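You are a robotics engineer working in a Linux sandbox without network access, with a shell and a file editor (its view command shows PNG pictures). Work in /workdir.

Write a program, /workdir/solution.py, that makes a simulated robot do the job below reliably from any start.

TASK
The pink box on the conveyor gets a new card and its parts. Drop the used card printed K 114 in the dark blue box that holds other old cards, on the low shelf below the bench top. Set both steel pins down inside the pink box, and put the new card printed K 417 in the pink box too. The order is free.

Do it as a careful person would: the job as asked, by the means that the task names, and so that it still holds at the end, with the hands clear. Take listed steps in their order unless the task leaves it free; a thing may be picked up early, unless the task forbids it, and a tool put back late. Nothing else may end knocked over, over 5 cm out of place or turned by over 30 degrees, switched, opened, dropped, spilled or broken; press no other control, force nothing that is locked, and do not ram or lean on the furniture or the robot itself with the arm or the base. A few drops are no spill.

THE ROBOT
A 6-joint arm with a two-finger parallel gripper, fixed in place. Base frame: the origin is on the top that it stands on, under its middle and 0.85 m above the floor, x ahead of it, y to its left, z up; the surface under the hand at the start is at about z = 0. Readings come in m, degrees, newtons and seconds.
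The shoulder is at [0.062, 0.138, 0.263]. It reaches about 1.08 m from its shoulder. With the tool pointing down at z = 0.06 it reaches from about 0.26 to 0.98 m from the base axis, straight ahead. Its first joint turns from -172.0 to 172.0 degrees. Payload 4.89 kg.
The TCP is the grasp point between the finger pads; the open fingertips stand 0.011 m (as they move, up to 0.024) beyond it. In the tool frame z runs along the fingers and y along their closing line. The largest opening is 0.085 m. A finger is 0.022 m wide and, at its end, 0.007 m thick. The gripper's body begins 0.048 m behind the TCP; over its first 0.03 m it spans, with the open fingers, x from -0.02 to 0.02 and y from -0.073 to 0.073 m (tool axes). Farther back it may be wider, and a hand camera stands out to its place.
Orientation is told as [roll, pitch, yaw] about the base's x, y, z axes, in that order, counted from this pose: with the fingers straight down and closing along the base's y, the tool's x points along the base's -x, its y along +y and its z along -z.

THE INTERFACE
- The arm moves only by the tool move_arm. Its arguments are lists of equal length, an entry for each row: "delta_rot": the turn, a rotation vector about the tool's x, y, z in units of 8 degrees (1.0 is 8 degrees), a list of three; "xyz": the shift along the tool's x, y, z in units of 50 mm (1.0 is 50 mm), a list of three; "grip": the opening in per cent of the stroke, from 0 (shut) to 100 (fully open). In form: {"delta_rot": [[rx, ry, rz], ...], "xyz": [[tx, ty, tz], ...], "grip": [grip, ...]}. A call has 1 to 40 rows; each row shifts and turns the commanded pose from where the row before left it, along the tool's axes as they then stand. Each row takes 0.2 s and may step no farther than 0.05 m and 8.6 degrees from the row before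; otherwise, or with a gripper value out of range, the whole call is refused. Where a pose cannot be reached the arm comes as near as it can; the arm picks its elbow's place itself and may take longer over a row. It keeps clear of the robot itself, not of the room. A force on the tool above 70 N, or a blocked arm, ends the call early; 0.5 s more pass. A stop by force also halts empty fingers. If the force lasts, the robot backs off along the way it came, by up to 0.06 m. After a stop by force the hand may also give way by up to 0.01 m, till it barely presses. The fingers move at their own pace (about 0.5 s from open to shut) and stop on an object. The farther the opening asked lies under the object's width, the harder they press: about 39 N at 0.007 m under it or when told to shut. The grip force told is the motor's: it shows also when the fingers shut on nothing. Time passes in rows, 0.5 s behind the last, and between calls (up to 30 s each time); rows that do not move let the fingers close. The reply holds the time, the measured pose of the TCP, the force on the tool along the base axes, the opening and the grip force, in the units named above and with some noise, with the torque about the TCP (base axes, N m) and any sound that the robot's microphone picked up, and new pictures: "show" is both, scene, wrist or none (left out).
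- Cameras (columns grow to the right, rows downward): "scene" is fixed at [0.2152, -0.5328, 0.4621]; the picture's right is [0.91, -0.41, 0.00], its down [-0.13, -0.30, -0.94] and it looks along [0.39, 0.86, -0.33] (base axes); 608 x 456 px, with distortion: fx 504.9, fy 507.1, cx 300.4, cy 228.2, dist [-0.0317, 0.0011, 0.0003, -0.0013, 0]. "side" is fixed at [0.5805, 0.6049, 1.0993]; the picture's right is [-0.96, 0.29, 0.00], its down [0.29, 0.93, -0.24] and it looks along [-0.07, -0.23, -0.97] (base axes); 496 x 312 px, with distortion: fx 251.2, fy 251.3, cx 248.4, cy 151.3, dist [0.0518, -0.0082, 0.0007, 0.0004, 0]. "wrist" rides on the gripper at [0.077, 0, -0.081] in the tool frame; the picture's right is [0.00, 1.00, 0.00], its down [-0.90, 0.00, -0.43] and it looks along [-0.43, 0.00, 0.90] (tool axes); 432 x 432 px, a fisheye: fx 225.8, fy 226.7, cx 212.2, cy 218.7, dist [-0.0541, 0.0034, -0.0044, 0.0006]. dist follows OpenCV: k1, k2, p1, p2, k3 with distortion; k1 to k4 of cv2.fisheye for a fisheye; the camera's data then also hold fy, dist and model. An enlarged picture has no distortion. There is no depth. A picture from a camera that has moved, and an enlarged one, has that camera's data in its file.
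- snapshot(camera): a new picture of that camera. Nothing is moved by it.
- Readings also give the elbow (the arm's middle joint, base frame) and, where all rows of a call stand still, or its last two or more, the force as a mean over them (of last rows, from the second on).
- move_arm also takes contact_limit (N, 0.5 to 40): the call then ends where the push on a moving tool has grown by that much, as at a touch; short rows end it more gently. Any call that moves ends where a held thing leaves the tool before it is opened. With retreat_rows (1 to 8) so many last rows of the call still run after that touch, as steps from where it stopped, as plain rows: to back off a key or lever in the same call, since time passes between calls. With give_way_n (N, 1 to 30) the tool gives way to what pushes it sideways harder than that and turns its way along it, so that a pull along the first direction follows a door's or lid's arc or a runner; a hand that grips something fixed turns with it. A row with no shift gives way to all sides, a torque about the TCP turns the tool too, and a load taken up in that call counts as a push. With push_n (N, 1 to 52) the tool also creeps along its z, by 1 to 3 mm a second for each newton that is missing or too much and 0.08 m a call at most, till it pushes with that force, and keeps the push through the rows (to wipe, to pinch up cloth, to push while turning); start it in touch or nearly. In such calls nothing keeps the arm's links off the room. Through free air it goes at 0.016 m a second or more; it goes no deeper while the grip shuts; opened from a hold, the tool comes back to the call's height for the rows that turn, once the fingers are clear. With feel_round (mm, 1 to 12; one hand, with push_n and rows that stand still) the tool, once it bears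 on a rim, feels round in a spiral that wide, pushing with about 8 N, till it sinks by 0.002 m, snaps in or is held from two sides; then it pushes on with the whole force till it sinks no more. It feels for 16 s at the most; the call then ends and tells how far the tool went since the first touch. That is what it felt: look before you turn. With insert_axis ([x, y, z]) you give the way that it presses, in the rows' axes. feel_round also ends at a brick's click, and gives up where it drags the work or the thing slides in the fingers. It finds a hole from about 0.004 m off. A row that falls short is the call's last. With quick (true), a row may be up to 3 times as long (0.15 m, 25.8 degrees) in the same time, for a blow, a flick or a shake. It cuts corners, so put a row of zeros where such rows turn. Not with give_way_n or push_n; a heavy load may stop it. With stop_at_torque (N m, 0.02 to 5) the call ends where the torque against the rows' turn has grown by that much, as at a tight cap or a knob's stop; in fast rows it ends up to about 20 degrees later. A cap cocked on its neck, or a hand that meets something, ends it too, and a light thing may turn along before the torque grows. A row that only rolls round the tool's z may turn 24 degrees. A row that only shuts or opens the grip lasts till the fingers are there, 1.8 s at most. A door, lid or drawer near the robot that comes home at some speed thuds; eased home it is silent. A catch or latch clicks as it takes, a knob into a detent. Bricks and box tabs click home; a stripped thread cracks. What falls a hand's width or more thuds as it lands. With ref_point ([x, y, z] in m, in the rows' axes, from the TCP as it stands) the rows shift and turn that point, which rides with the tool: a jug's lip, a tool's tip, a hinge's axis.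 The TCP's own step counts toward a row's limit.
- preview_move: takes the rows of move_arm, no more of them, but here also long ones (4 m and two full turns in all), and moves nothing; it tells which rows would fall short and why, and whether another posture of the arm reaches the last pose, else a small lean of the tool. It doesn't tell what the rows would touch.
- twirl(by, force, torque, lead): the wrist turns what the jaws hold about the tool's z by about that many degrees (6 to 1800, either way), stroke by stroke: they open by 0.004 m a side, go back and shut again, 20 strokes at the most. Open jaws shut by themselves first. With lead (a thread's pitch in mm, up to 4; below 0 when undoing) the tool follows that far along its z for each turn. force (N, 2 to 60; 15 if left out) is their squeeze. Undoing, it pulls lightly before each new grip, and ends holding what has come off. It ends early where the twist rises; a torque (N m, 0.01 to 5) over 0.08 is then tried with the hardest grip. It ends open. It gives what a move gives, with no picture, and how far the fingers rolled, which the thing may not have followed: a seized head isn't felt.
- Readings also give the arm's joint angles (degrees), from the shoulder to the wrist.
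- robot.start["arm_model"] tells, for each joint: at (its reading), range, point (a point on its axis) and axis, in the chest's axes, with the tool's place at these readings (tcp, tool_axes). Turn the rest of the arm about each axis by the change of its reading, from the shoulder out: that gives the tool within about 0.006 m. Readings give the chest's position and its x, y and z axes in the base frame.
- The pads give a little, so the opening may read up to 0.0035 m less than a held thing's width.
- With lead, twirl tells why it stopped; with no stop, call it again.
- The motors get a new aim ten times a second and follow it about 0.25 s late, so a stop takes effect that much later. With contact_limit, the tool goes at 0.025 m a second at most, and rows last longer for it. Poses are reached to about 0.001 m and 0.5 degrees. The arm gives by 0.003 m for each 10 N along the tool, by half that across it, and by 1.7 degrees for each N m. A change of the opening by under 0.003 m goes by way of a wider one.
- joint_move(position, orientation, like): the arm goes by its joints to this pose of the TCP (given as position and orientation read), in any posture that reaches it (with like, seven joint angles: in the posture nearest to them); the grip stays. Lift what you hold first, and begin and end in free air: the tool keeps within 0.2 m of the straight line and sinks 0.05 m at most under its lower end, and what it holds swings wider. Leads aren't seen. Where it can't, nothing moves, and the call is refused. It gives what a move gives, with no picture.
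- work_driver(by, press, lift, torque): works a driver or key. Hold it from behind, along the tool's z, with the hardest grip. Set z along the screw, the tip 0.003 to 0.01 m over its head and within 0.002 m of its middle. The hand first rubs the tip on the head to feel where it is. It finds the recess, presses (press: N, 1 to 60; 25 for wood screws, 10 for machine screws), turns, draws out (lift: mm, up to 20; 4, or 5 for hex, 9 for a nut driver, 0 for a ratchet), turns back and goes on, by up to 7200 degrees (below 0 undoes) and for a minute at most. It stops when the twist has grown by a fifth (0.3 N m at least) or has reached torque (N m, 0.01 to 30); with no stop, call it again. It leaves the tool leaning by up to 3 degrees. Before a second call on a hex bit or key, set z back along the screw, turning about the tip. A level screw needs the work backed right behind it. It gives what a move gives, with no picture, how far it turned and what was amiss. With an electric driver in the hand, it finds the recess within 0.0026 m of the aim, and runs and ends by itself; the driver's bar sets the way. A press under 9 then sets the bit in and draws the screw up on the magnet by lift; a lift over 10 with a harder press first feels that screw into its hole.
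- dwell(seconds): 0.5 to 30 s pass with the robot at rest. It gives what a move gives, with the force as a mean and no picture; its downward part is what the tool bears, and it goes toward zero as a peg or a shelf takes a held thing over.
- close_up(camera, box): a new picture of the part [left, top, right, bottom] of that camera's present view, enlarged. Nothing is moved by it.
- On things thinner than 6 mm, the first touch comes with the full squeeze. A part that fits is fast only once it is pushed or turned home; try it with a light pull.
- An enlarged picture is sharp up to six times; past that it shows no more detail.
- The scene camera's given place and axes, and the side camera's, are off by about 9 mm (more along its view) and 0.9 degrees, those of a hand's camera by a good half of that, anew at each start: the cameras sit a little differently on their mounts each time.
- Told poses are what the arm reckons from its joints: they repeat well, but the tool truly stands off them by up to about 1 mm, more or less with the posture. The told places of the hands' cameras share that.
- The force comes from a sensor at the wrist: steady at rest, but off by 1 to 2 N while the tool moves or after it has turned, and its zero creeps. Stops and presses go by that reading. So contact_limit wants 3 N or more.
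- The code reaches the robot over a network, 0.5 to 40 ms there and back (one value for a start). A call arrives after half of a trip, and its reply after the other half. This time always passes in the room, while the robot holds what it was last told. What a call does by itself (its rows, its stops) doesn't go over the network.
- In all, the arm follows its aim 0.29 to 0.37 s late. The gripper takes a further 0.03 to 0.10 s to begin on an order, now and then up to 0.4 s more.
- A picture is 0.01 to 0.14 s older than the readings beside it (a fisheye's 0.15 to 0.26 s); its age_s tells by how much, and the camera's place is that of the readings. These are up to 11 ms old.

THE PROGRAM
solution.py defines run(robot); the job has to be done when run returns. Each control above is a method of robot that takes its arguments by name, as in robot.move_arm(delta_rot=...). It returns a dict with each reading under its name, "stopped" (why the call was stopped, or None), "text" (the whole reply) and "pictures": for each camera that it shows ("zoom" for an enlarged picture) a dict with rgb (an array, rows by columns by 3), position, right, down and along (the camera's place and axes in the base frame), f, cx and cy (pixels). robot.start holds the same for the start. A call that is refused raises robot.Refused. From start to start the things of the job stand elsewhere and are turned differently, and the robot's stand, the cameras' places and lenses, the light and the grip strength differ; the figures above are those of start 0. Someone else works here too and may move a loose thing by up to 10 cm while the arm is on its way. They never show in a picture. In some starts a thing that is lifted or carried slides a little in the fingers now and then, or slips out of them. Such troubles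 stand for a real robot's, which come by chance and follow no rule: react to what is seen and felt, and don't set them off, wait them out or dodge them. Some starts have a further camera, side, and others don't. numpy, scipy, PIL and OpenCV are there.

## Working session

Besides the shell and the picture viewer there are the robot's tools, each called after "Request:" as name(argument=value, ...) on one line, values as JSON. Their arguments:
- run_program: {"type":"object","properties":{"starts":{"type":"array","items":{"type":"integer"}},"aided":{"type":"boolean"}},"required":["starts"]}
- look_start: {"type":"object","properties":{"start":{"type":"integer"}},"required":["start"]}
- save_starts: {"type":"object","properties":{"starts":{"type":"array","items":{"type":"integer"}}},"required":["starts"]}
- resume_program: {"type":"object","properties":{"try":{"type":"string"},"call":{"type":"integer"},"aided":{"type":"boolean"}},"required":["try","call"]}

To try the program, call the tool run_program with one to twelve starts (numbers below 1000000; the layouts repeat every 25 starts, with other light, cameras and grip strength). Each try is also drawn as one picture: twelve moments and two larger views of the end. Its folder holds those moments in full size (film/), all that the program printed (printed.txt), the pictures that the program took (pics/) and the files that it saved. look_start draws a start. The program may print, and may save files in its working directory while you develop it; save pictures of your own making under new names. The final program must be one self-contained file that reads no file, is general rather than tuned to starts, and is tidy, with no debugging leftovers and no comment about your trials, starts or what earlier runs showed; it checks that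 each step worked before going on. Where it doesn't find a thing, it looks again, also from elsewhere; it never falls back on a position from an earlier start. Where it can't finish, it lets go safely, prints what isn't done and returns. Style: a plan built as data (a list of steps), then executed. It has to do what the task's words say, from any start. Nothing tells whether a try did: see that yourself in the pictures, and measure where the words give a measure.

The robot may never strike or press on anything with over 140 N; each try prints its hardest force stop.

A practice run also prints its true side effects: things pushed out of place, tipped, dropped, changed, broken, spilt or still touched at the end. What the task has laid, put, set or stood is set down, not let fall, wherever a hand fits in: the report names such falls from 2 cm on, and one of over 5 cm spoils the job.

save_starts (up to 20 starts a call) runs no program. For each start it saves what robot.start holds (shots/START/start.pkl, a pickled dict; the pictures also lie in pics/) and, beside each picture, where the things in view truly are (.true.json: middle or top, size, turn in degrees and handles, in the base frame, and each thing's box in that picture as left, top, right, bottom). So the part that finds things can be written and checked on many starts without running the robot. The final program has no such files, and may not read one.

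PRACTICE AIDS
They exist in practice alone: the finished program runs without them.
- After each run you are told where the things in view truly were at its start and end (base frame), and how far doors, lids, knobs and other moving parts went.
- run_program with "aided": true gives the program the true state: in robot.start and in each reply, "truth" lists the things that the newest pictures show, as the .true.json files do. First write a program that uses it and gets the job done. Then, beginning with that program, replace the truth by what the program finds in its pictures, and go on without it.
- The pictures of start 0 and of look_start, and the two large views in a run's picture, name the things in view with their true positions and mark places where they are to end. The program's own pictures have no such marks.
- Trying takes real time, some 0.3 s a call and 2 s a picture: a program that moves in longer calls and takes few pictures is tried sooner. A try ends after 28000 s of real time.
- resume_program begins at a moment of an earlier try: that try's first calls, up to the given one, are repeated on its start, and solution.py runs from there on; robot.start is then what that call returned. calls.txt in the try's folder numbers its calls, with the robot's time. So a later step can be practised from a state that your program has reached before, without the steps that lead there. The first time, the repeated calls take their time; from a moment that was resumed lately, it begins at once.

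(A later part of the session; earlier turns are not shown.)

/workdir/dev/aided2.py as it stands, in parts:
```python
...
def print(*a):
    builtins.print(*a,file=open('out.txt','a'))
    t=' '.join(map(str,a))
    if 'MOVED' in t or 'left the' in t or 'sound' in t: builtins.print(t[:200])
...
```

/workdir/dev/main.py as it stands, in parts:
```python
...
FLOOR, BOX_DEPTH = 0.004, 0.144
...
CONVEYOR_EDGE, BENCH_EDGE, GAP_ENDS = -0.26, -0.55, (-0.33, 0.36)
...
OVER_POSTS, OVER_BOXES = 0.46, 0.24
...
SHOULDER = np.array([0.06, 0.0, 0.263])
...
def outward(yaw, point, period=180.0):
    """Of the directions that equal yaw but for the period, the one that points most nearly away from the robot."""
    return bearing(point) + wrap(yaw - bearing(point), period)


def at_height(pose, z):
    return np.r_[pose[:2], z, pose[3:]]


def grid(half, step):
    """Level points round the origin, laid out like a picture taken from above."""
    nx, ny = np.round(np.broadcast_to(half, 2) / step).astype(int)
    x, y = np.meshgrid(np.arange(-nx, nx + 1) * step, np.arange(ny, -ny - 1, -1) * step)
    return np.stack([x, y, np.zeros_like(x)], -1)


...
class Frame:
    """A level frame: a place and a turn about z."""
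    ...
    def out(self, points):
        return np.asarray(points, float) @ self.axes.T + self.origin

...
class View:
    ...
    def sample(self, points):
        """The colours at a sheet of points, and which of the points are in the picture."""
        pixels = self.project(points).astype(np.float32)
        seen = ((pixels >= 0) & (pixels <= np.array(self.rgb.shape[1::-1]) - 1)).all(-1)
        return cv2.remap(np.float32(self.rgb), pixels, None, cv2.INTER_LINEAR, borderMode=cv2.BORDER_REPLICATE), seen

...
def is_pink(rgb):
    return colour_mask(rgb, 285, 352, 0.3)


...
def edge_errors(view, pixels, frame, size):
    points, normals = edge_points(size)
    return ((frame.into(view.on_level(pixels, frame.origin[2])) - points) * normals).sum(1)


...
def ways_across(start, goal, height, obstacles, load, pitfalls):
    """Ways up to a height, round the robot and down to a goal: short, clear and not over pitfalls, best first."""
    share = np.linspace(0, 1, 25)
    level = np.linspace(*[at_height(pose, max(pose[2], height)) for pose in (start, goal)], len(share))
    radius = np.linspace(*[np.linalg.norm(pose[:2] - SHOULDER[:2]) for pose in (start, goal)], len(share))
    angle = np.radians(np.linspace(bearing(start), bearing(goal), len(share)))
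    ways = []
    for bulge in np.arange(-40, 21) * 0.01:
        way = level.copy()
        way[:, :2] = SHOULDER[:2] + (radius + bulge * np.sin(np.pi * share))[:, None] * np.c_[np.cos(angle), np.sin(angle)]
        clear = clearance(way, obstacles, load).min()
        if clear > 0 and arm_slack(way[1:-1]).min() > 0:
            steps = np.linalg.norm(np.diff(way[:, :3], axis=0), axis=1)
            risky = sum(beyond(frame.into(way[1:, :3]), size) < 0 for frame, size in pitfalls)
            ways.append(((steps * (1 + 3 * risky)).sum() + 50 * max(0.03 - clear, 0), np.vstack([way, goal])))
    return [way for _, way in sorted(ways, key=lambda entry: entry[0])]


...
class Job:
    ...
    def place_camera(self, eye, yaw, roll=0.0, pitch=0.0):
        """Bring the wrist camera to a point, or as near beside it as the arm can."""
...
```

```bash
cd /workdir && sed -n 800,1160p dev/main.py; cat dev/x1.py; cat dev/xs.sh; cat dev/sm.sh; cat dev/mk.sh
```

```text
                self.place_camera(at_height(place, OVER_POSTS - HAND_CAMERA[2]), yaw)
                view = self.arm.look()
                share, box = self.pink_in(view)
                if share > 0.5 and np.linalg.norm((box.origin - view.eye)[:2]) < 0.06:
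                    self.pink, self.pink_view = box, view
                    return self.anchor_station()
                if share < 0.1:
                    break
                place, yaw = box.origin, box.yaw
        raise Trouble("no pink box is to be seen")

    def look_over_pink_box(self):
        """Look down into the pink box, following it if it has been moved."""
        for _ in range(3):
            self.place_camera(at_height(self.pink.origin, 0.45), self.pink.yaw)
            view = self.arm.look()
            share, box = self.pink_in(view)
            if share > 0.3:
                if np.linalg.norm(box.origin - self.pink.origin) < 0.012:
                    return view
                self.pink = box
        raise Trouble("the pink box is no longer where it was")

    def in_pink_box(self, point):
        return beyond(self.pink.into(point), PINK_INSIDE) < 0 and point[2] < PINK_RIM / 2

    # The cards

    def find_cards(self):
        for view in self.bench_views():
            cards = spot_cards(view, view.eye, 0.36, np.arange(0, 0.2, 0.03), least=0.6)
            if cards:
                pair = [card for card in cards[:2] if np.linalg.norm(card.origin - cards[0].origin) < 0.2]
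                self.cards_at = Frame(np.mean([card.origin for card in pair], 0), outward(pair[0].yaw, pair[0].origin))
                self.bench_view, self.posts = view, spot_posts(view, self.station)
                return self.calibrate_on_cards()
        raise Trouble("no card is to be seen on the bench")

    def calibrate_on_cards(self):
        """Read the cards from four sides, which also shows how the camera sits on its mount."""
        middle, sightings = self.cards_at, []
        for aside, height, yaw, roll in ((-0.03, 0.24, 70, 0), (-0.11, 0.22, 0, 25), (0.11, 0.22, 0, -25), (0.03, 0.24, -70, 0)):
            self.place_camera(middle.out([-0.02, aside, height]), middle.yaw + yaw, roll)
            view = self.arm.look_closely(middle.out(edge_points(np.array([0.27, 0.21]))[0]))
            sightings.append(read_cards(view, middle.origin))
        if not all(sightings):
            raise Trouble("the cards cannot be read from all sides")
        mount, error = fit_mount(sightings)
        if error > 0.001:
            raise Trouble("the views of the cards do not agree")
        self.arm.mount = mount
        self.anchor_station()
        self.posts = spot_posts(self.bench_view.remounted(mount), self.station)
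        self.cards = {number: outline.frame for cards in sightings for number, outline in cards.items()}
        gap_middle = self.station.out([np.mean(GAP_ENDS), (BENCH_EDGE + CONVEYOR_EDGE) / 2, 0])
        self.pitfalls = [(Frame(gap_middle, self.station.yaw), np.array([np.ptp(GAP_ENDS), CONVEYOR_EDGE - BENCH_EDGE]) + 0.2),
                         (middle, np.array([0.2, 0.3]))]

    def grip_on_card(self, card, lead):
        """The pose that grips a card by its long edges, as nearly lead behind its middle as the arm allows."""
        yaw = outward(card.yaw, card.origin)
        for lead in np.arange(lead, -0.026, -0.005):
            pose = unwound(np.r_[Frame(card.origin, yaw).out([-lead, 0, 0.004]), 0, 0, yaw])
            if arm_slack(pose[None])[0] > 0:
                return pose, lead
        raise Trouble("the card lies out of reach")

    def cards_near(self, card):
        """Read the cards round a place from close above it."""
        card = Frame(card.origin, outward(card.yaw, card.origin))
        view = self.look_down_on(card, CARD + 0.06, max(0.2, 0.3 - card.origin[2]))
        return {number: outline.frame for number, outline in read_cards(view, card.origin).items()}

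    def card_hints(self, number):
        """Where a card may lie: where it was last seen, round where the hand lost something, or on the bench."""
        if number in self.cards:
            yield self.cards[number]
        for view in chain(map(self.view_over, self.arm.losses[-1:]), self.bench_views()):
            yield from spot_cards(view, view.eye, 0.36, np.arange(0, 0.2, 0.03), least=0.55)[:3]

    def locate_card(self, number):
        for hint in self.card_hints(number):
            seen = self.cards_near(hint)
            if number in seen:
                self.cards[number] = seen[number]
                return seen[number]
        raise Trouble(f"card {number} is nowhere to be seen")

    def pick_card(self, number, lead):
        arm = self.arm
        arm.grip = ROUND_CARD
        pose, lead = self.grip_on_card(self.cards[number], lead)
        self.travel(at_height(pose, max(pose[2] + 0.03, PINK_RIM)))
        arm.go(pose, feel=4)
        self.taken_at = arm.pose
        arm.take(ON_CARD, card_load(lead))
        arm.go(at_height(pose, arm.pose[2] + 0.05))

    def lay_card(self, number, spot):
        arm = self.arm
        if self.in_pink_box(self.locate_card(number).origin):
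            return
        self.pick_card(number, 0.0)
        self.look_over_pink_box()
        place = Frame(self.pink.out([*spot, -BOX_DEPTH]), self.pink.yaw)
        pose = unwound(np.r_[place.out([arm.load[:, 0].mean(), 0, 0.008]), 0, 0, place.yaw])
        self.travel(at_height(pose, FLOOR + 0.04))
        with suppress(Lost):
            arm.go(pose, feel=3.5)
        arm.let_go()
        self.cards[number] = place
        if not self.in_pink_box(self.locate_card(number).origin):
            raise Trouble(f"card {number} does not lie in the pink box")

    # The dark box

    def through_gap(self, view, points):
        """Which of the points under the bench top the camera sees between bench and conveyor."""
        eye, local = self.station.into(view.eye), self.station.into(points)
        at_beam = eye[1] + (local[..., 1] - eye[1]) * (eye[2] + 0.08) / (eye[2] - local[..., 2])
        return (at_beam < CONVEYOR_EDGE) & (at_beam > BENCH_EDGE - 0.02) & view.past_hand(points, self.arm.load)

    def dark_in(self, view):
        points = grid(0.4, 0.003) + self.station.out([0, CONVEYOR_EDGE - 0.1, DARK_RIM])
        return match_box(view, is_dark_blue, DARK, points, self.through_gap(view, points))

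    def holds_cards(self, view, box):
        local = grid(0.3, 0.003)
        points = box.out(local - [0, 0, BOX_DEPTH])
        rgb, seen = view.sample(points)
        floor = seen & self.through_gap(view, points) & (beyond(local, DARK_INSIDE) < -0.02)
        return (floor & ~is_dark_blue(rgb)).sum() > 0.3 * floor.sum()

    def find_dark_box(self):
        for x in (0.05, 0.2, -0.1, -0.25):
            eye = self.station.out([x, CONVEYOR_EDGE - 0.12, OVER_BOXES + 0.1])
            self.place_camera(eye, self.station.yaw + 90, pitch=10)
            view = self.arm.look()
            share, box = self.dark_in(view)
            if share > 0.2 and self.holds_cards(view, box):
                self.dark, self.dark_view = box, self.arm.look_closely(box.out(edge_points(DARK + 0.2)[0]))
                return
        raise Trouble("no dark blue box with cards is to be seen on the low shelf")

    def change_at_dark_box(self, view, step=0.002):
        """The areas inside and outside the dark box that look different from when it was found."""
        local = grid(0.24, step)
        points = self.dark.out(local)
        (before, seen_before), (after, seen) = self.dark_view.sample(points), view.sample(points)
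        seen &= seen_before & self.through_gap(view, points)
        change = cv2.GaussianBlur(np.log((after.mean(-1) + 15) / (before.mean(-1) + 15)), (0, 0), 1.5)
        change = np.abs(change - np.median(change[seen])) * seen
        inside = (change > 0.08) & (beyond(local, DARK_INSIDE) < 0)
        outside = (cv2.GaussianBlur(np.float32(change > 0.12), (0, 0), 4) > 0.4) & (beyond(local, DARK) > -0.005)
        return inside.sum() * step ** 2, outside.sum() * step ** 2

    def drop_card(self, number):
        arm = self.arm
        self.find_dark_box()
        self.locate_card(number)
        self.pick_card(number, 0.025)
        for top, entry, drop in ways_into_gap(self.station, self.dark, self.obstacles(), arm.load, self.rng):
            if self.try_travel(top, entry, drop):
                break
        else:
            raise Trouble("no clear way to the dark box")
        brink = entry + (top - entry) * (0.06 - entry[2]) / (top[2] - entry[2])
        arm.go(brink)
        try:
            arm.go(entry, drop, feel=6)
            reached, planned = drop_cost(np.array([arm.pose, drop]), self.dark, arm.load)
            if reached > planned + 0.008:
                raise Trouble("the hand touched something on its way to the dark box")
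            arm.let_go(0.01)
        finally:
            arm.go(*([entry] if arm.pose[2] < entry[2] + 0.01 else []), brink, top)
        arm.grip = OPEN
        self.travel(self.dark_view.pose)
        inside, outside = self.change_at_dark_box(arm.look_closely(self.dark.out(edge_points(DARK + 0.2)[0])))
        if inside < 0.02 * CARD.prod() or outside > 0.2 * CARD.prod():
            raise Trouble(f"card {number} is not seen to have fallen into the dark box")
        del self.cards[number]

    # The pins

    def tray_in(self, view, half):
        points = grid(half, 0.003) + at_height(view.eye, TRAY_RIM)
        return match_box(view, is_red, TRAY, points, view.past_hand(points))

    def find_tray(self):
        share, self.tray = self.tray_in(self.bench_view.remounted(self.arm.mount), 0.6)
        views = self.bench_views()
        while share < 0.3:
            view = next(views, None)
            if view is None:
                raise Trouble("no red tray is to be seen on the bench")
            share, self.tray = self.tray_in(view, 0.6)

    def pins_in_tray(self):
        for _ in range(3):
            self.place_camera(at_height(self.tray.origin, OVER_BOXES + 0.085), outward(self.tray.yaw, self.tray.origin, 90))
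            expected = self.tray
            share, self.tray = self.tray_in(self.arm.look(), 0.36)
            if share < 0.4:
                self.find_tray()
            elif np.linalg.norm(self.tray.origin - expected.origin) < 0.04:
                view = self.arm.look_closely(self.tray.out(edge_points(TRAY + 0.03)[0]))
                return spot_pins(view, self.tray, TRAY / 2 - 0.012, least=0.35)
        raise Trouble("the red tray cannot be made out from near")

    def pins_near(self, point, half, least=0.3):
        """The pins round a point, but for those already set down; a card's bar code is not taken for one."""
        place = Frame(at_height(point, 0), self.station.yaw)
        pins = spot_pins(self.look_down_on(place, np.full(2, 2 * half + 0.07), 0.32), place, half, least)
        return [pin for pin in pins if not count_near(pin, self.pins_set) and (
            pin.heading is None or all(beyond(card.into(pin.middle), CARD) > 0 for card in self.cards.values()))]

    def fallen_pins(self):
        """What looks like a pin round the places where the hand lost something, working outward from them."""
        tiles = self.station.out(grid(1.08, 0.18).reshape(-1, 3))
        losses = np.array(self.arm.losses or [self.tray.origin])
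        distances = np.linalg.norm(tiles[:, None, :2] - losses[:, :2], axis=2).min(1)
        for tile in tiles[np.argsort(distances)][:(distances < 0.38).sum()]:
            with suppress(OutOfReach):
                for rough in self.pins_near(tile, 0.1, least=0.25)[:2]:
                    yield from self.pins_near(rough.middle, 0.035, least=0.28)[:1]

    def find_pin(self):
        """A pin in the tray, or else a fallen one; each earlier try at the same place makes a find more doubtful."""
        found = []
        for pin in chain(self.pins_in_tray(), self.fallen_pins()):
            found.append((pin.likeness - 0.05 * count_near(pin, self.pins_tried), pin))
            if found[-1][0] > 0.38:
                break
        if not found:
            raise Trouble("no pin is to be seen")
        self.pins_tried.append(max(found, key=lambda entry: entry[0])[1])
        return self.pins_tried[-1]

    def grips_on(self, pin):
        """Poses that grip a pin, one from each side, with its width between the fingers; the roomiest first."""
        lying, grips = pin.heading is not None, []
        tray = walls(self.tray, TRAY, TRAY - 0.006, TRAY_RIM)
        others = (walls(self.pink, PINK - 0.02, PINK_INSIDE, PINK_RIM) + walls(self.pink, PINK, PINK_INSIDE, 0.05)
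                  + walls(self.cards_at, BIN, BIN - 0.01, self.cards_at.origin[2]) + [(self.station, *RAIL)])
        choices = (product((0, -0.008, 0.008), (0, -15, 15, -30, 30), (0, -15, 15)) if lying
                   else product([0], (0, -15, -25), [0]))
        shift, pitch, twist = np.array(list(choices)).T
        for turn in (0, 90, 180, 270):
            side = Frame(pin.middle, turn + (pin.heading if lying else self.tray.yaw))
            width = PIN_LENGTH if lying and turn % 180 else SHAFT
            behind = shift + lying * 0.015 * np.sin(np.radians(pitch))
            places = side.out(np.c_[behind, 0 * shift, np.full(len(shift), 0.004 if lying else 0.018)])
            poses = np.c_[places, 0 * pitch, pitch, side.yaw + twist]
            between = np.linspace([0, -width / 2, 0], [0, width / 2, 0], 5)
            in_tray, elsewhere = (clearance(poses + [0, 0, 0.012, 0, 0, 0], obstacles, between, width + 0.012, 0)
                                  for obstacles in (tray, others))
            cost = (abs(wrap(side.yaw - bearing(pin.middle))) + 5e3 * abs(shift) + 6 * abs(pitch) + 3 * abs(twist)
                    + 2e4 * np.maximum(0.005 - (np.minimum(in_tray, elsewhere) if lying else elsewhere), 0))
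            if lying:
                in_groove = abs(wrap(pin.heading - self.station.yaw - 90, 180)) < 20
                cost += 150 * (in_groove == (width == SHAFT)) + self.rng.uniform(0, 50, len(cost))
            usable = (leeway(poses, self.posts, NO_LOAD) > 0) & (in_tray > -0.004 if lying else True)
            usable &= arm_slack(np.array([at_height(pose, OVER_BOXES) for pose in poses])) > 0
            if usable.any():
                grips.append((cost[usable].min(), unwound(poses[usable][cost[usable].argmin()]), width))
        return [grip for _, *grip in sorted(grips, key=lambda entry: entry[0])]

    def pick_pin(self):
        arm = self.arm
        arm.grip = OPEN
        for pose, width in self.grips_on(self.find_pin()):
            arm.grip = width + 0.014
            along = np.r_[tool_axes(pose)[:, 2], 0, 0, 0]
            above = at_height(pose - 0.15 * along, OVER_BOXES - 0.05)
            if not self.try_travel(above, pose):
                continue
            arm.go(pose - 0.015 * along, feel=4)
            if arm.pose[2] < pose[2] + 0.023:
                arm.set_grip(width + 0.004)
                arm.go(pose, feel=4)
                self.taken_at = arm.pose
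                arm.take(SHUT, PIN_LOAD)
                return arm.go(above)
            arm.go(above)
        raise Trouble("the fingers do not get round the pin")

    def free_spot(self, view, spots):
        """The spot round which most of the pink box's floor is bare."""
        patch = grid((0.03, 0.045), 0.002)
        return max(spots, key=lambda spot: is_pink(view.sample(self.pink.out(patch + [*spot, -BOX_DEPTH]))[0]).mean().round(2))

    def set_pin(self, spots):
        arm = self.arm
        self.pick_pin()
        place = self.pink.out([*self.free_spot(self.look_over_pink_box(), spots), 0])
        upright = self.taken_at[2] > 0.04
        pose = unwound(np.r_[place, 0, upright * self.taken_at[4], self.pink.yaw])
        self.travel(at_height(pose, FLOOR + PIN_LENGTH + 0.04))
        if not arm.go(at_height(pose, FLOOR + 0.012), feel=4):
            raise Trouble("the pin did not meet the box's floor")
        arm.let_go(0.018)
        pins = self.pins_near(place, 0.05)
        if not pins:
            arm.losses.append(place)
            raise Trouble("the pin is not seen where it was set down")
        self.pins_set.append(min(pins, key=lambda pin: np.linalg.norm((pin.middle - place)[:2])))

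    def check_pink_box(self, number, count):
        floor = Frame(at_height(self.pink.origin, FLOOR), self.pink.yaw)
        view = self.look_down_on(floor, PINK_INSIDE, 0.4)
        if number not in read_cards(view, floor.origin):
            raise Trouble(f"card {number} is not seen in the pink box")
        pins = spot_pins(view, floor, PINK_INSIDE / 2 - 0.01)
        if sum(count_near(pin, self.pins_set) for pin in pins) < count:
            raise Trouble(f"fewer than {count} pins are seen in the pink box")


Step = namedtuple("Step", "name action arguments needs")

CARD_SPOT = (0.0, 0.07)
PIN_SPOTS = [(0.045, -0.015), (0.045, -0.08), (0.0, -0.015), (0.0, -0.08)]
PLAN = [
    Step("find the pink box", Job.find_pink_box, (), ()),
    Step("find and read the cards", Job.find_cards, (), ("find the pink box",)),
    Step("drop the used card in the dark blue box", Job.drop_card, (USED_CARD,), ("find and read the cards",)),
    Step("lay the new card in the pink box", Job.lay_card, (NEW_CARD, CARD_SPOT), ("find and read the cards",)),
    Step("find the tray of pins", Job.find_tray, (), ("find and read the cards",)),
    Step("set the first pin in the pink box", Job.set_pin, (PIN_SPOTS,), ("find the tray of pins",)),
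    Step("set the second pin in the pink box", Job.set_pin, (PIN_SPOTS,), ("find the tray of pins",)),
    Step("check the pink box", Job.check_pink_box, (NEW_CARD, 2), ("find and read the cards",)),
    Step("lift the hand clear", Job.withdraw, (), ()),
]
ATTEMPTS = 4


def carry_out(job, step):
    """Try a step a few times, lifting the hand clear after each failure; tell whether it worked."""
    for _ in range(ATTEMPTS):
        try:
            step.action(job, *step.arguments)
            return True
        except (Trouble, job.robot.Refused) as trouble:
            print(f"{step.name}: {trouble}")
        try:
            job.withdraw()
        except (Trouble, job.robot.Refused) as trouble:
            print(f"withdraw: {trouble}")
    return False


def run(robot):
    job, done = Job(robot), set()
    for step in PLAN:
        if done.issuperset(step.needs) and carry_out(job, step):
            done.add(step.name)
    left = [step.name for step in PLAN if step.name not in done]
    print("Not done: " + "; ".join(left) if left else "All steps are done.")

# experiment: let pins fall, and have the program find and pick them again
def _run(robot):
    job=Job(robot); arm=job.arm
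    for step in PLAN[:6]: carry_out(job,step)
    rng=np.random.default_rng(int(abs(robot.start['pictures']['wrist']['rgb'].astype(int).sum()))%9999)
    fp=job.find_pin
    def find():
        n=robot.n; p=fp(); t=min(_T['steel pin'],key=lambda t:np.linalg.norm(t['centre']-p.middle))
        _say('FOUND',robot.n-n,job.station.into(p.middle).round(3)[:2].tolist(),p.heading and round(wrap(p.heading-job.station.yaw)),round(float(p.likeness),2),'err',round(1e3*np.linalg.norm((p.middle-t['centre'])[:2])),'tilt',t['tilt']); return p
    job.find_pin=find
    for it in range(5):
        if not carry_out(job,Step('pick',Job.pick_pin,(),())): break
        try:
            if rng.random()<0.2:
                p=arm.pose; p[2]=rng.uniform(0.15,0.22); p[3]+=15; arm.go(p); arm.let_go(0.02)
            else:
                goal=unwound(np.r_[job.pink.out([0.05,-0.02,0.12]),0,0,job.pink.yaw]) if np.linalg.norm(job.station.into(arm.pose[:3])[:2])>0.4 else unwound(np.r_[at_height(job.tray.origin,0.24)-0.08*job.station.axes[:,0],0,0,job.pink.yaw])
                arm.go(at_height(arm.pose,0.24))
                ways=ways_across(arm.pose,goal,OVER_BOXES,job.obstacles(),arm.load,job.pitfalls)
                if not ways: _say('NOWAY'); ways=ways_across(arm.pose,goal,OVER_POSTS,job.obstacles(),arm.load,job.pitfalls)
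                rows=arm.rows(ways[0],0.03,6)[:40]; k=int(rng.integers(2,len(rows)-2)); rows=rows[:k+4]; o=arm.orders(rows); o['grip']=[0 if i<k else 80 for i in range(len(rows))]
                arm.reading=robot.move_arm(**o); arm.load=NO_LOAD
            arm.losses.append(arm.pose[:3])
        except Trouble as e: _say('FAIL',e)
        arm.grip=OPEN; job.withdraw()
    else:
        for step in PLAN[6:]: carry_out(job,step)
ATTEMPTS=2
for d in runs/$1; do echo == $d; sed -n '/STEP find the tray/,$p' $d/out.txt | grep -E "FOUND|FAIL|NOWAY|take|left the" | sed -E 's/take [0-9]+ [0-9.]+ \[[^,]*,[^,]*,([^,]*),[^,]*,([^,]*),.*\]/take \1\2/' | cut -c1-80 | paste -sd' ' | sed 's/FOUND/\nF/g; s/  */ /g'; done
for d in runs/$1; do echo ${d##*start} $(grep drop_poses $d/out.txt | sed -E 's/.*drop_poses \[\(([0-9.]+), (\[[^]]*\]), (\[[^]]*\]).*/\1 \3/' | tr -d ' ') prev $(grep -c preview $d/out.txt) pins $(grep spot_pins $d/out.txt | grep -oE '\(0\.[0-9]+' | tr -d '(' | sort | head -1) z $(grep take $d/out.txt | sed -E 's/.*\[[^,]*,[^,]*,([^,]*),.*/\1/'); done
cd /workdir; cat dev/main.py dev/harness.py $@ > solution.py; python -c "import solution"
```

```bash
cd /workdir && awk 'length>120{print FILENAME": "FNR": "length": "$0}' dev/main.py; python -m pyflakes dev/main.py 2>&1 | head; python - <<'E'
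import ast,re
src=open('dev/main.py').read()
t=ast.parse(src)
names=set()
for n in ast.walk(t):
    if isinstance(n,(ast.FunctionDef,ast.ClassDef)): names.add(n.name)
for n in t.body:
    if isinstance(n,ast.Assign):
        for m in ast.walk(n.targets[0]):
            if isinstance(m,ast.Name): names.add(m.id)
for n in sorted(names):
    c=len(re.findall(r'\b'+n+r'\b',src))
    if c<2: print('unused',n)
E
cat dev/harness.py
```

```text
dev/main.py: 211: 121:     return cv2.warpAffine(np.float32(template), cv2.getRotationMatrix2D((middle, middle), float(yaw), 1), template.shape)
dev/main.py: 393: 123:             return np.r_[edge_errors(view, pixels, Frame(x[:3], x[3]), size)[good], (x - guess) * [0.01, 0.01, 0.01, 1e-5]]
dev/main.py: 548: 123:         way[:, :2] = SHOULDER[:2] + (radius + bulge * np.sin(np.pi * share))[:, None] * np.c_[np.cos(angle), np.sin(angle)]
dev/main.py: 841: 129:         for aside, height, yaw, roll in ((-0.03, 0.24, 70, 0), (-0.11, 0.22, 0, 25), (0.11, 0.22, 0, -25), (0.03, 0.24, -70, 0)):
dev/main.py: 855: 127:         self.pitfalls = [(Frame(gap_middle, self.station.yaw), np.array([np.ptp(GAP_ENDS), CONVEYOR_EDGE - BENCH_EDGE]) + 0.2),
dev/main.py: 1000: 124:             self.place_camera(at_height(self.tray.origin, OVER_BOXES + 0.085), outward(self.tray.yaw, self.tray.origin, 90))
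dev/main.py: 1090: 127:         return max(spots, key=lambda spot: is_pink(view.sample(self.pink.out(patch + [*spot, -BOX_DEPTH]))[0]).mean().round(2))
python3.13: No module named pyflakes
unused run


# ================= dev harness
import pickle as _pk, time as _tm, traceback as _tb, builtins as _bi
_LOG=[]; _OUT=[]; _T={}; _J=[]
def _say(*a): _bi.print(*a,file=open('out.txt','a'))
class _Proxy:
    def __init__(s,r): s._r=r; s.start=r.start; s.Refused=r.Refused; s.n=0; s.t=0; s.note(r.start)
    def note(s,r):
        new={}
        for t in r.get('truth',[]) or []:
            if 'size' in t: new.setdefault(t['name'],[]).append(t)
        _T.update(new); s.t=r.get('t',s.t)
    def __getattr__(s,k):
        def f(**kw):
            s.n+=1; r=getattr(s._r,k)(**kw); s.note(r)
            if k=='preview_move' and 'every' not in r['text']: _say('  preview',s.n,r['text'][:140])
            if r.get('stopped') or 'sound' in r['text']: _say('  stop',s.n,s.t,str(r.get('stopped'))[:70],r.get('position'),r.get('force'),r.get('grip_width'),r.get('grip_force'),r.get('sound'))
            if 'left the tool' in str(r.get('stopped')): print('slip',s.n,r['position'],r['grip_width'],r['grip_force'])
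            return r
        return f
_vo=Arm.view_of
def _view_of(self,p):
    v=_vo(self,p); import sys
    _LOG.append((sys._getframe(2).f_code.co_name,p,v.pose,v.opening,self.mount.copy(),dict(_T),self.robot.n)); return v
Arm.view_of=_view_of
def _err(p,*names):
    c=[t for n in names for t in _T.get(n,[])]
    if not c: return np.round(p,3)
    t=min(c,key=lambda t:np.linalg.norm(np.array(t['centre'])[:2]-p[:2])); A=_J[0].station.axes if _J[0].station else np.eye(3)
    return ((p-t['centre'])@A*1e3).round(1).tolist(),t['yaw']
def _spy(name,fmt):
    g=globals()[name]
    def f(*a,**k):
        t=_tm.time(); r=g(*a,**k); _say(' ',_J[0].robot.n,name,fmt(r,a),'%.1fs'%(_tm.time()-t)); return r
    globals()[name]=f
_spy('match_box',lambda r,a:(a[1].__name__,round(float(r[0]),2),round(r[1].yaw),_err(r[1].origin,{'is_pink':'plastic box','is_red':'parts tray','is_dark_blue':'small plastic box'}[a[1].__name__])))
_spy('read_cards',lambda r,a:[(k,int(o.good.sum()),round(o.frame.yaw,1),_err(o.frame.origin,'used card','box card')) for k,o in r.items()])
_spy('fit_mount',lambda r,a:((r[0][:3]*1e3).round(1),np.degrees(r[0][3:]).round(2),round(r[1]*1e3,2)))
_spy('spot_posts',lambda r,a:[(p[1].round(3).tolist(),p[2].round(3).tolist()) for p in r]+[_err(a[1].origin,'plastic box'),round(a[1].yaw,2)])
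_spy('spot_pins',lambda r,a:[(round(float(p.likeness),2),p.heading and round(p.heading),_err(p.middle,'steel pin')[0]) for p in r])
_spy('drop_poses',lambda r,a:[(round(float(drop_cost(p[None],a[1],a[3])[0]),4),a[0].into(p[:3]).round(3).tolist(),p[3:].round().tolist()) for p in r[:2]])
_tt=Arm.go
def _go(self,*way,**k):
    if len(way)>20 and len(self.load): _say('  route',self.robot.n,self.robot.t,_J[0].station.into(np.array(way)[:-1:4,:3])[:,:2].round(2).tolist())
    return _tt(self,*way,**k)
Arm.go=_go
_tk=Arm.take
def _take(self,*a,**k):
    _tk(self,*a,**k); _say('  take',self.robot.n,self.robot.t,self.pose.round(4).tolist(),self.reading['grip_width'],self.reading['grip_force'])
Arm.take=_take
_co=carry_out
def carry_out(job,step):
    _J[:]=[job]; _say('STEP',step.name,job.robot.n,job.robot.t); return _co(job,step)
_run=run
def run(robot):
    try: _run(_Proxy(robot))
    finally: _pk.dump(_LOG,open('log.pkl','wb'))
```

```bash
cd /workdir && cp dev/main.py dev/main_v2.py && python - <<'E'
p='dev/main.py'; s=open(p).read()
def rep(a,b):
    global s
    assert s.count(a)==1,a
    s=s.replace(a,b)
rep('''    return cv2.warpAffine(np.float32(template), cv2.getRotationMatrix2D((middle, middle), float(yaw), 1), template.shape)
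''','''    turn = cv2.getRotationMatrix2D((middle, middle), float(yaw), 1)
    return cv2.warpAffine(np.float32(template), turn, template.shape)
''')
rep('''            return np.r_[edge_errors(view, pixels, Frame(x[:3], x[3]), size)[good], (x - guess) * [0.01, 0.01, 0.01, 1e-5]]
''','''            off_edges = edge_errors(view, pixels, Frame(x[:3], x[3]), size)[good]
            return np.r_[off_edges, (x - guess) * [0.01, 0.01, 0.01, 1e-5]]
''')
rep('''    ways = []
    for bulge in np.arange(-40, 21) * 0.01:
        way = level.copy()
        way[:, :2] = SHOULDER[:2] + (radius + bulge * np.sin(np.pi * share))[:, None] * np.c_[np.cos(angle), np.sin(angle)]
''','''    ways, spokes = [], np.c_[np.cos(angle), np.sin(angle)]
    for bulge in np.arange(-40, 21) * 0.01:
        way = level.copy()
        way[:, :2] = SHOULDER[:2] + (radius + bulge * np.sin(np.pi * share))[:, None] * spokes
''')
rep('''        for aside, height, yaw, roll in ((-0.03, 0.24, 70, 0), (-0.11, 0.22, 0, 25), (0.11, 0.22, 0, -25), (0.03, 0.24, -70, 0)):
''','''        sides = ((-0.03, 0.24, 70, 0), (-0.11, 0.22, 0, 25), (0.11, 0.22, 0, -25), (0.03, 0.24, -70, 0))
        for aside, height, yaw, roll in sides:
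''')
rep('''        gap_middle = self.station.out([np.mean(GAP_ENDS), (BENCH_EDGE + CONVEYOR_EDGE) / 2, 0])
        self.pitfalls = [(Frame(gap_middle, self.station.yaw), np.array([np.ptp(GAP_ENDS), CONVEYOR_EDGE - BENCH_EDGE]) + 0.2),
                         (middle, np.array([0.2, 0.3]))]
''','''        gap = Frame(self.station.out([np.mean(GAP_ENDS), (BENCH_EDGE + CONVEYOR_EDGE) / 2, 0]), self.station.yaw)
        gap_size = np.array([np.ptp(GAP_ENDS), CONVEYOR_EDGE - BENCH_EDGE])
        self.pitfalls = [(gap, gap_size + 0.2), (middle, np.array([0.2, 0.3]))]
''')
rep('''            self.place_camera(at_height(self.tray.origin, OVER_BOXES + 0.085), outward(self.tray.yaw, self.tray.origin, 90))
            expected = self.tray
''','''            expected = self.tray.origin
            self.place_camera(at_height(expected, OVER_BOXES + 0.085), outward(self.tray.yaw, expected, 90))
''')
rep("np.linalg.norm(self.tray.origin - expected.origin) < 0.04","np.linalg.norm(self.tray.origin - expected) < 0.04")
rep('''        patch = grid((0.03, 0.045), 0.002)
        return max(spots, key=lambda spot: is_pink(view.sample(self.pink.out(patch + [*spot, -BOX_DEPTH]))[0]).mean().round(2))
''','''        patches = [self.pink.out(grid((0.03, 0.045), 0.002) + [*spot, -BOX_DEPTH]) for spot in spots]
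        return spots[np.argmax([is_pink(view.sample(patch)[0]).mean().round(2) for patch in patches])]
''')
open(p,'w').write(s)
E
awk 'length>120' dev/main.py; sed -i 's/PLAN\[:6\]/PLAN[:5]/; s/PLAN\[6:\]/PLAN[5:]/' dev/x1.py; cp dev/main.py solution.py; python -c "import solution"; tail -c 200 solution.py
```

```text
and carry_out(job, step):
            done.add(step.name)
    left = [step.name for step in PLAN if step.name not in done]
    print("Not done: " + "; ".join(left) if left else "All steps are done.")
```

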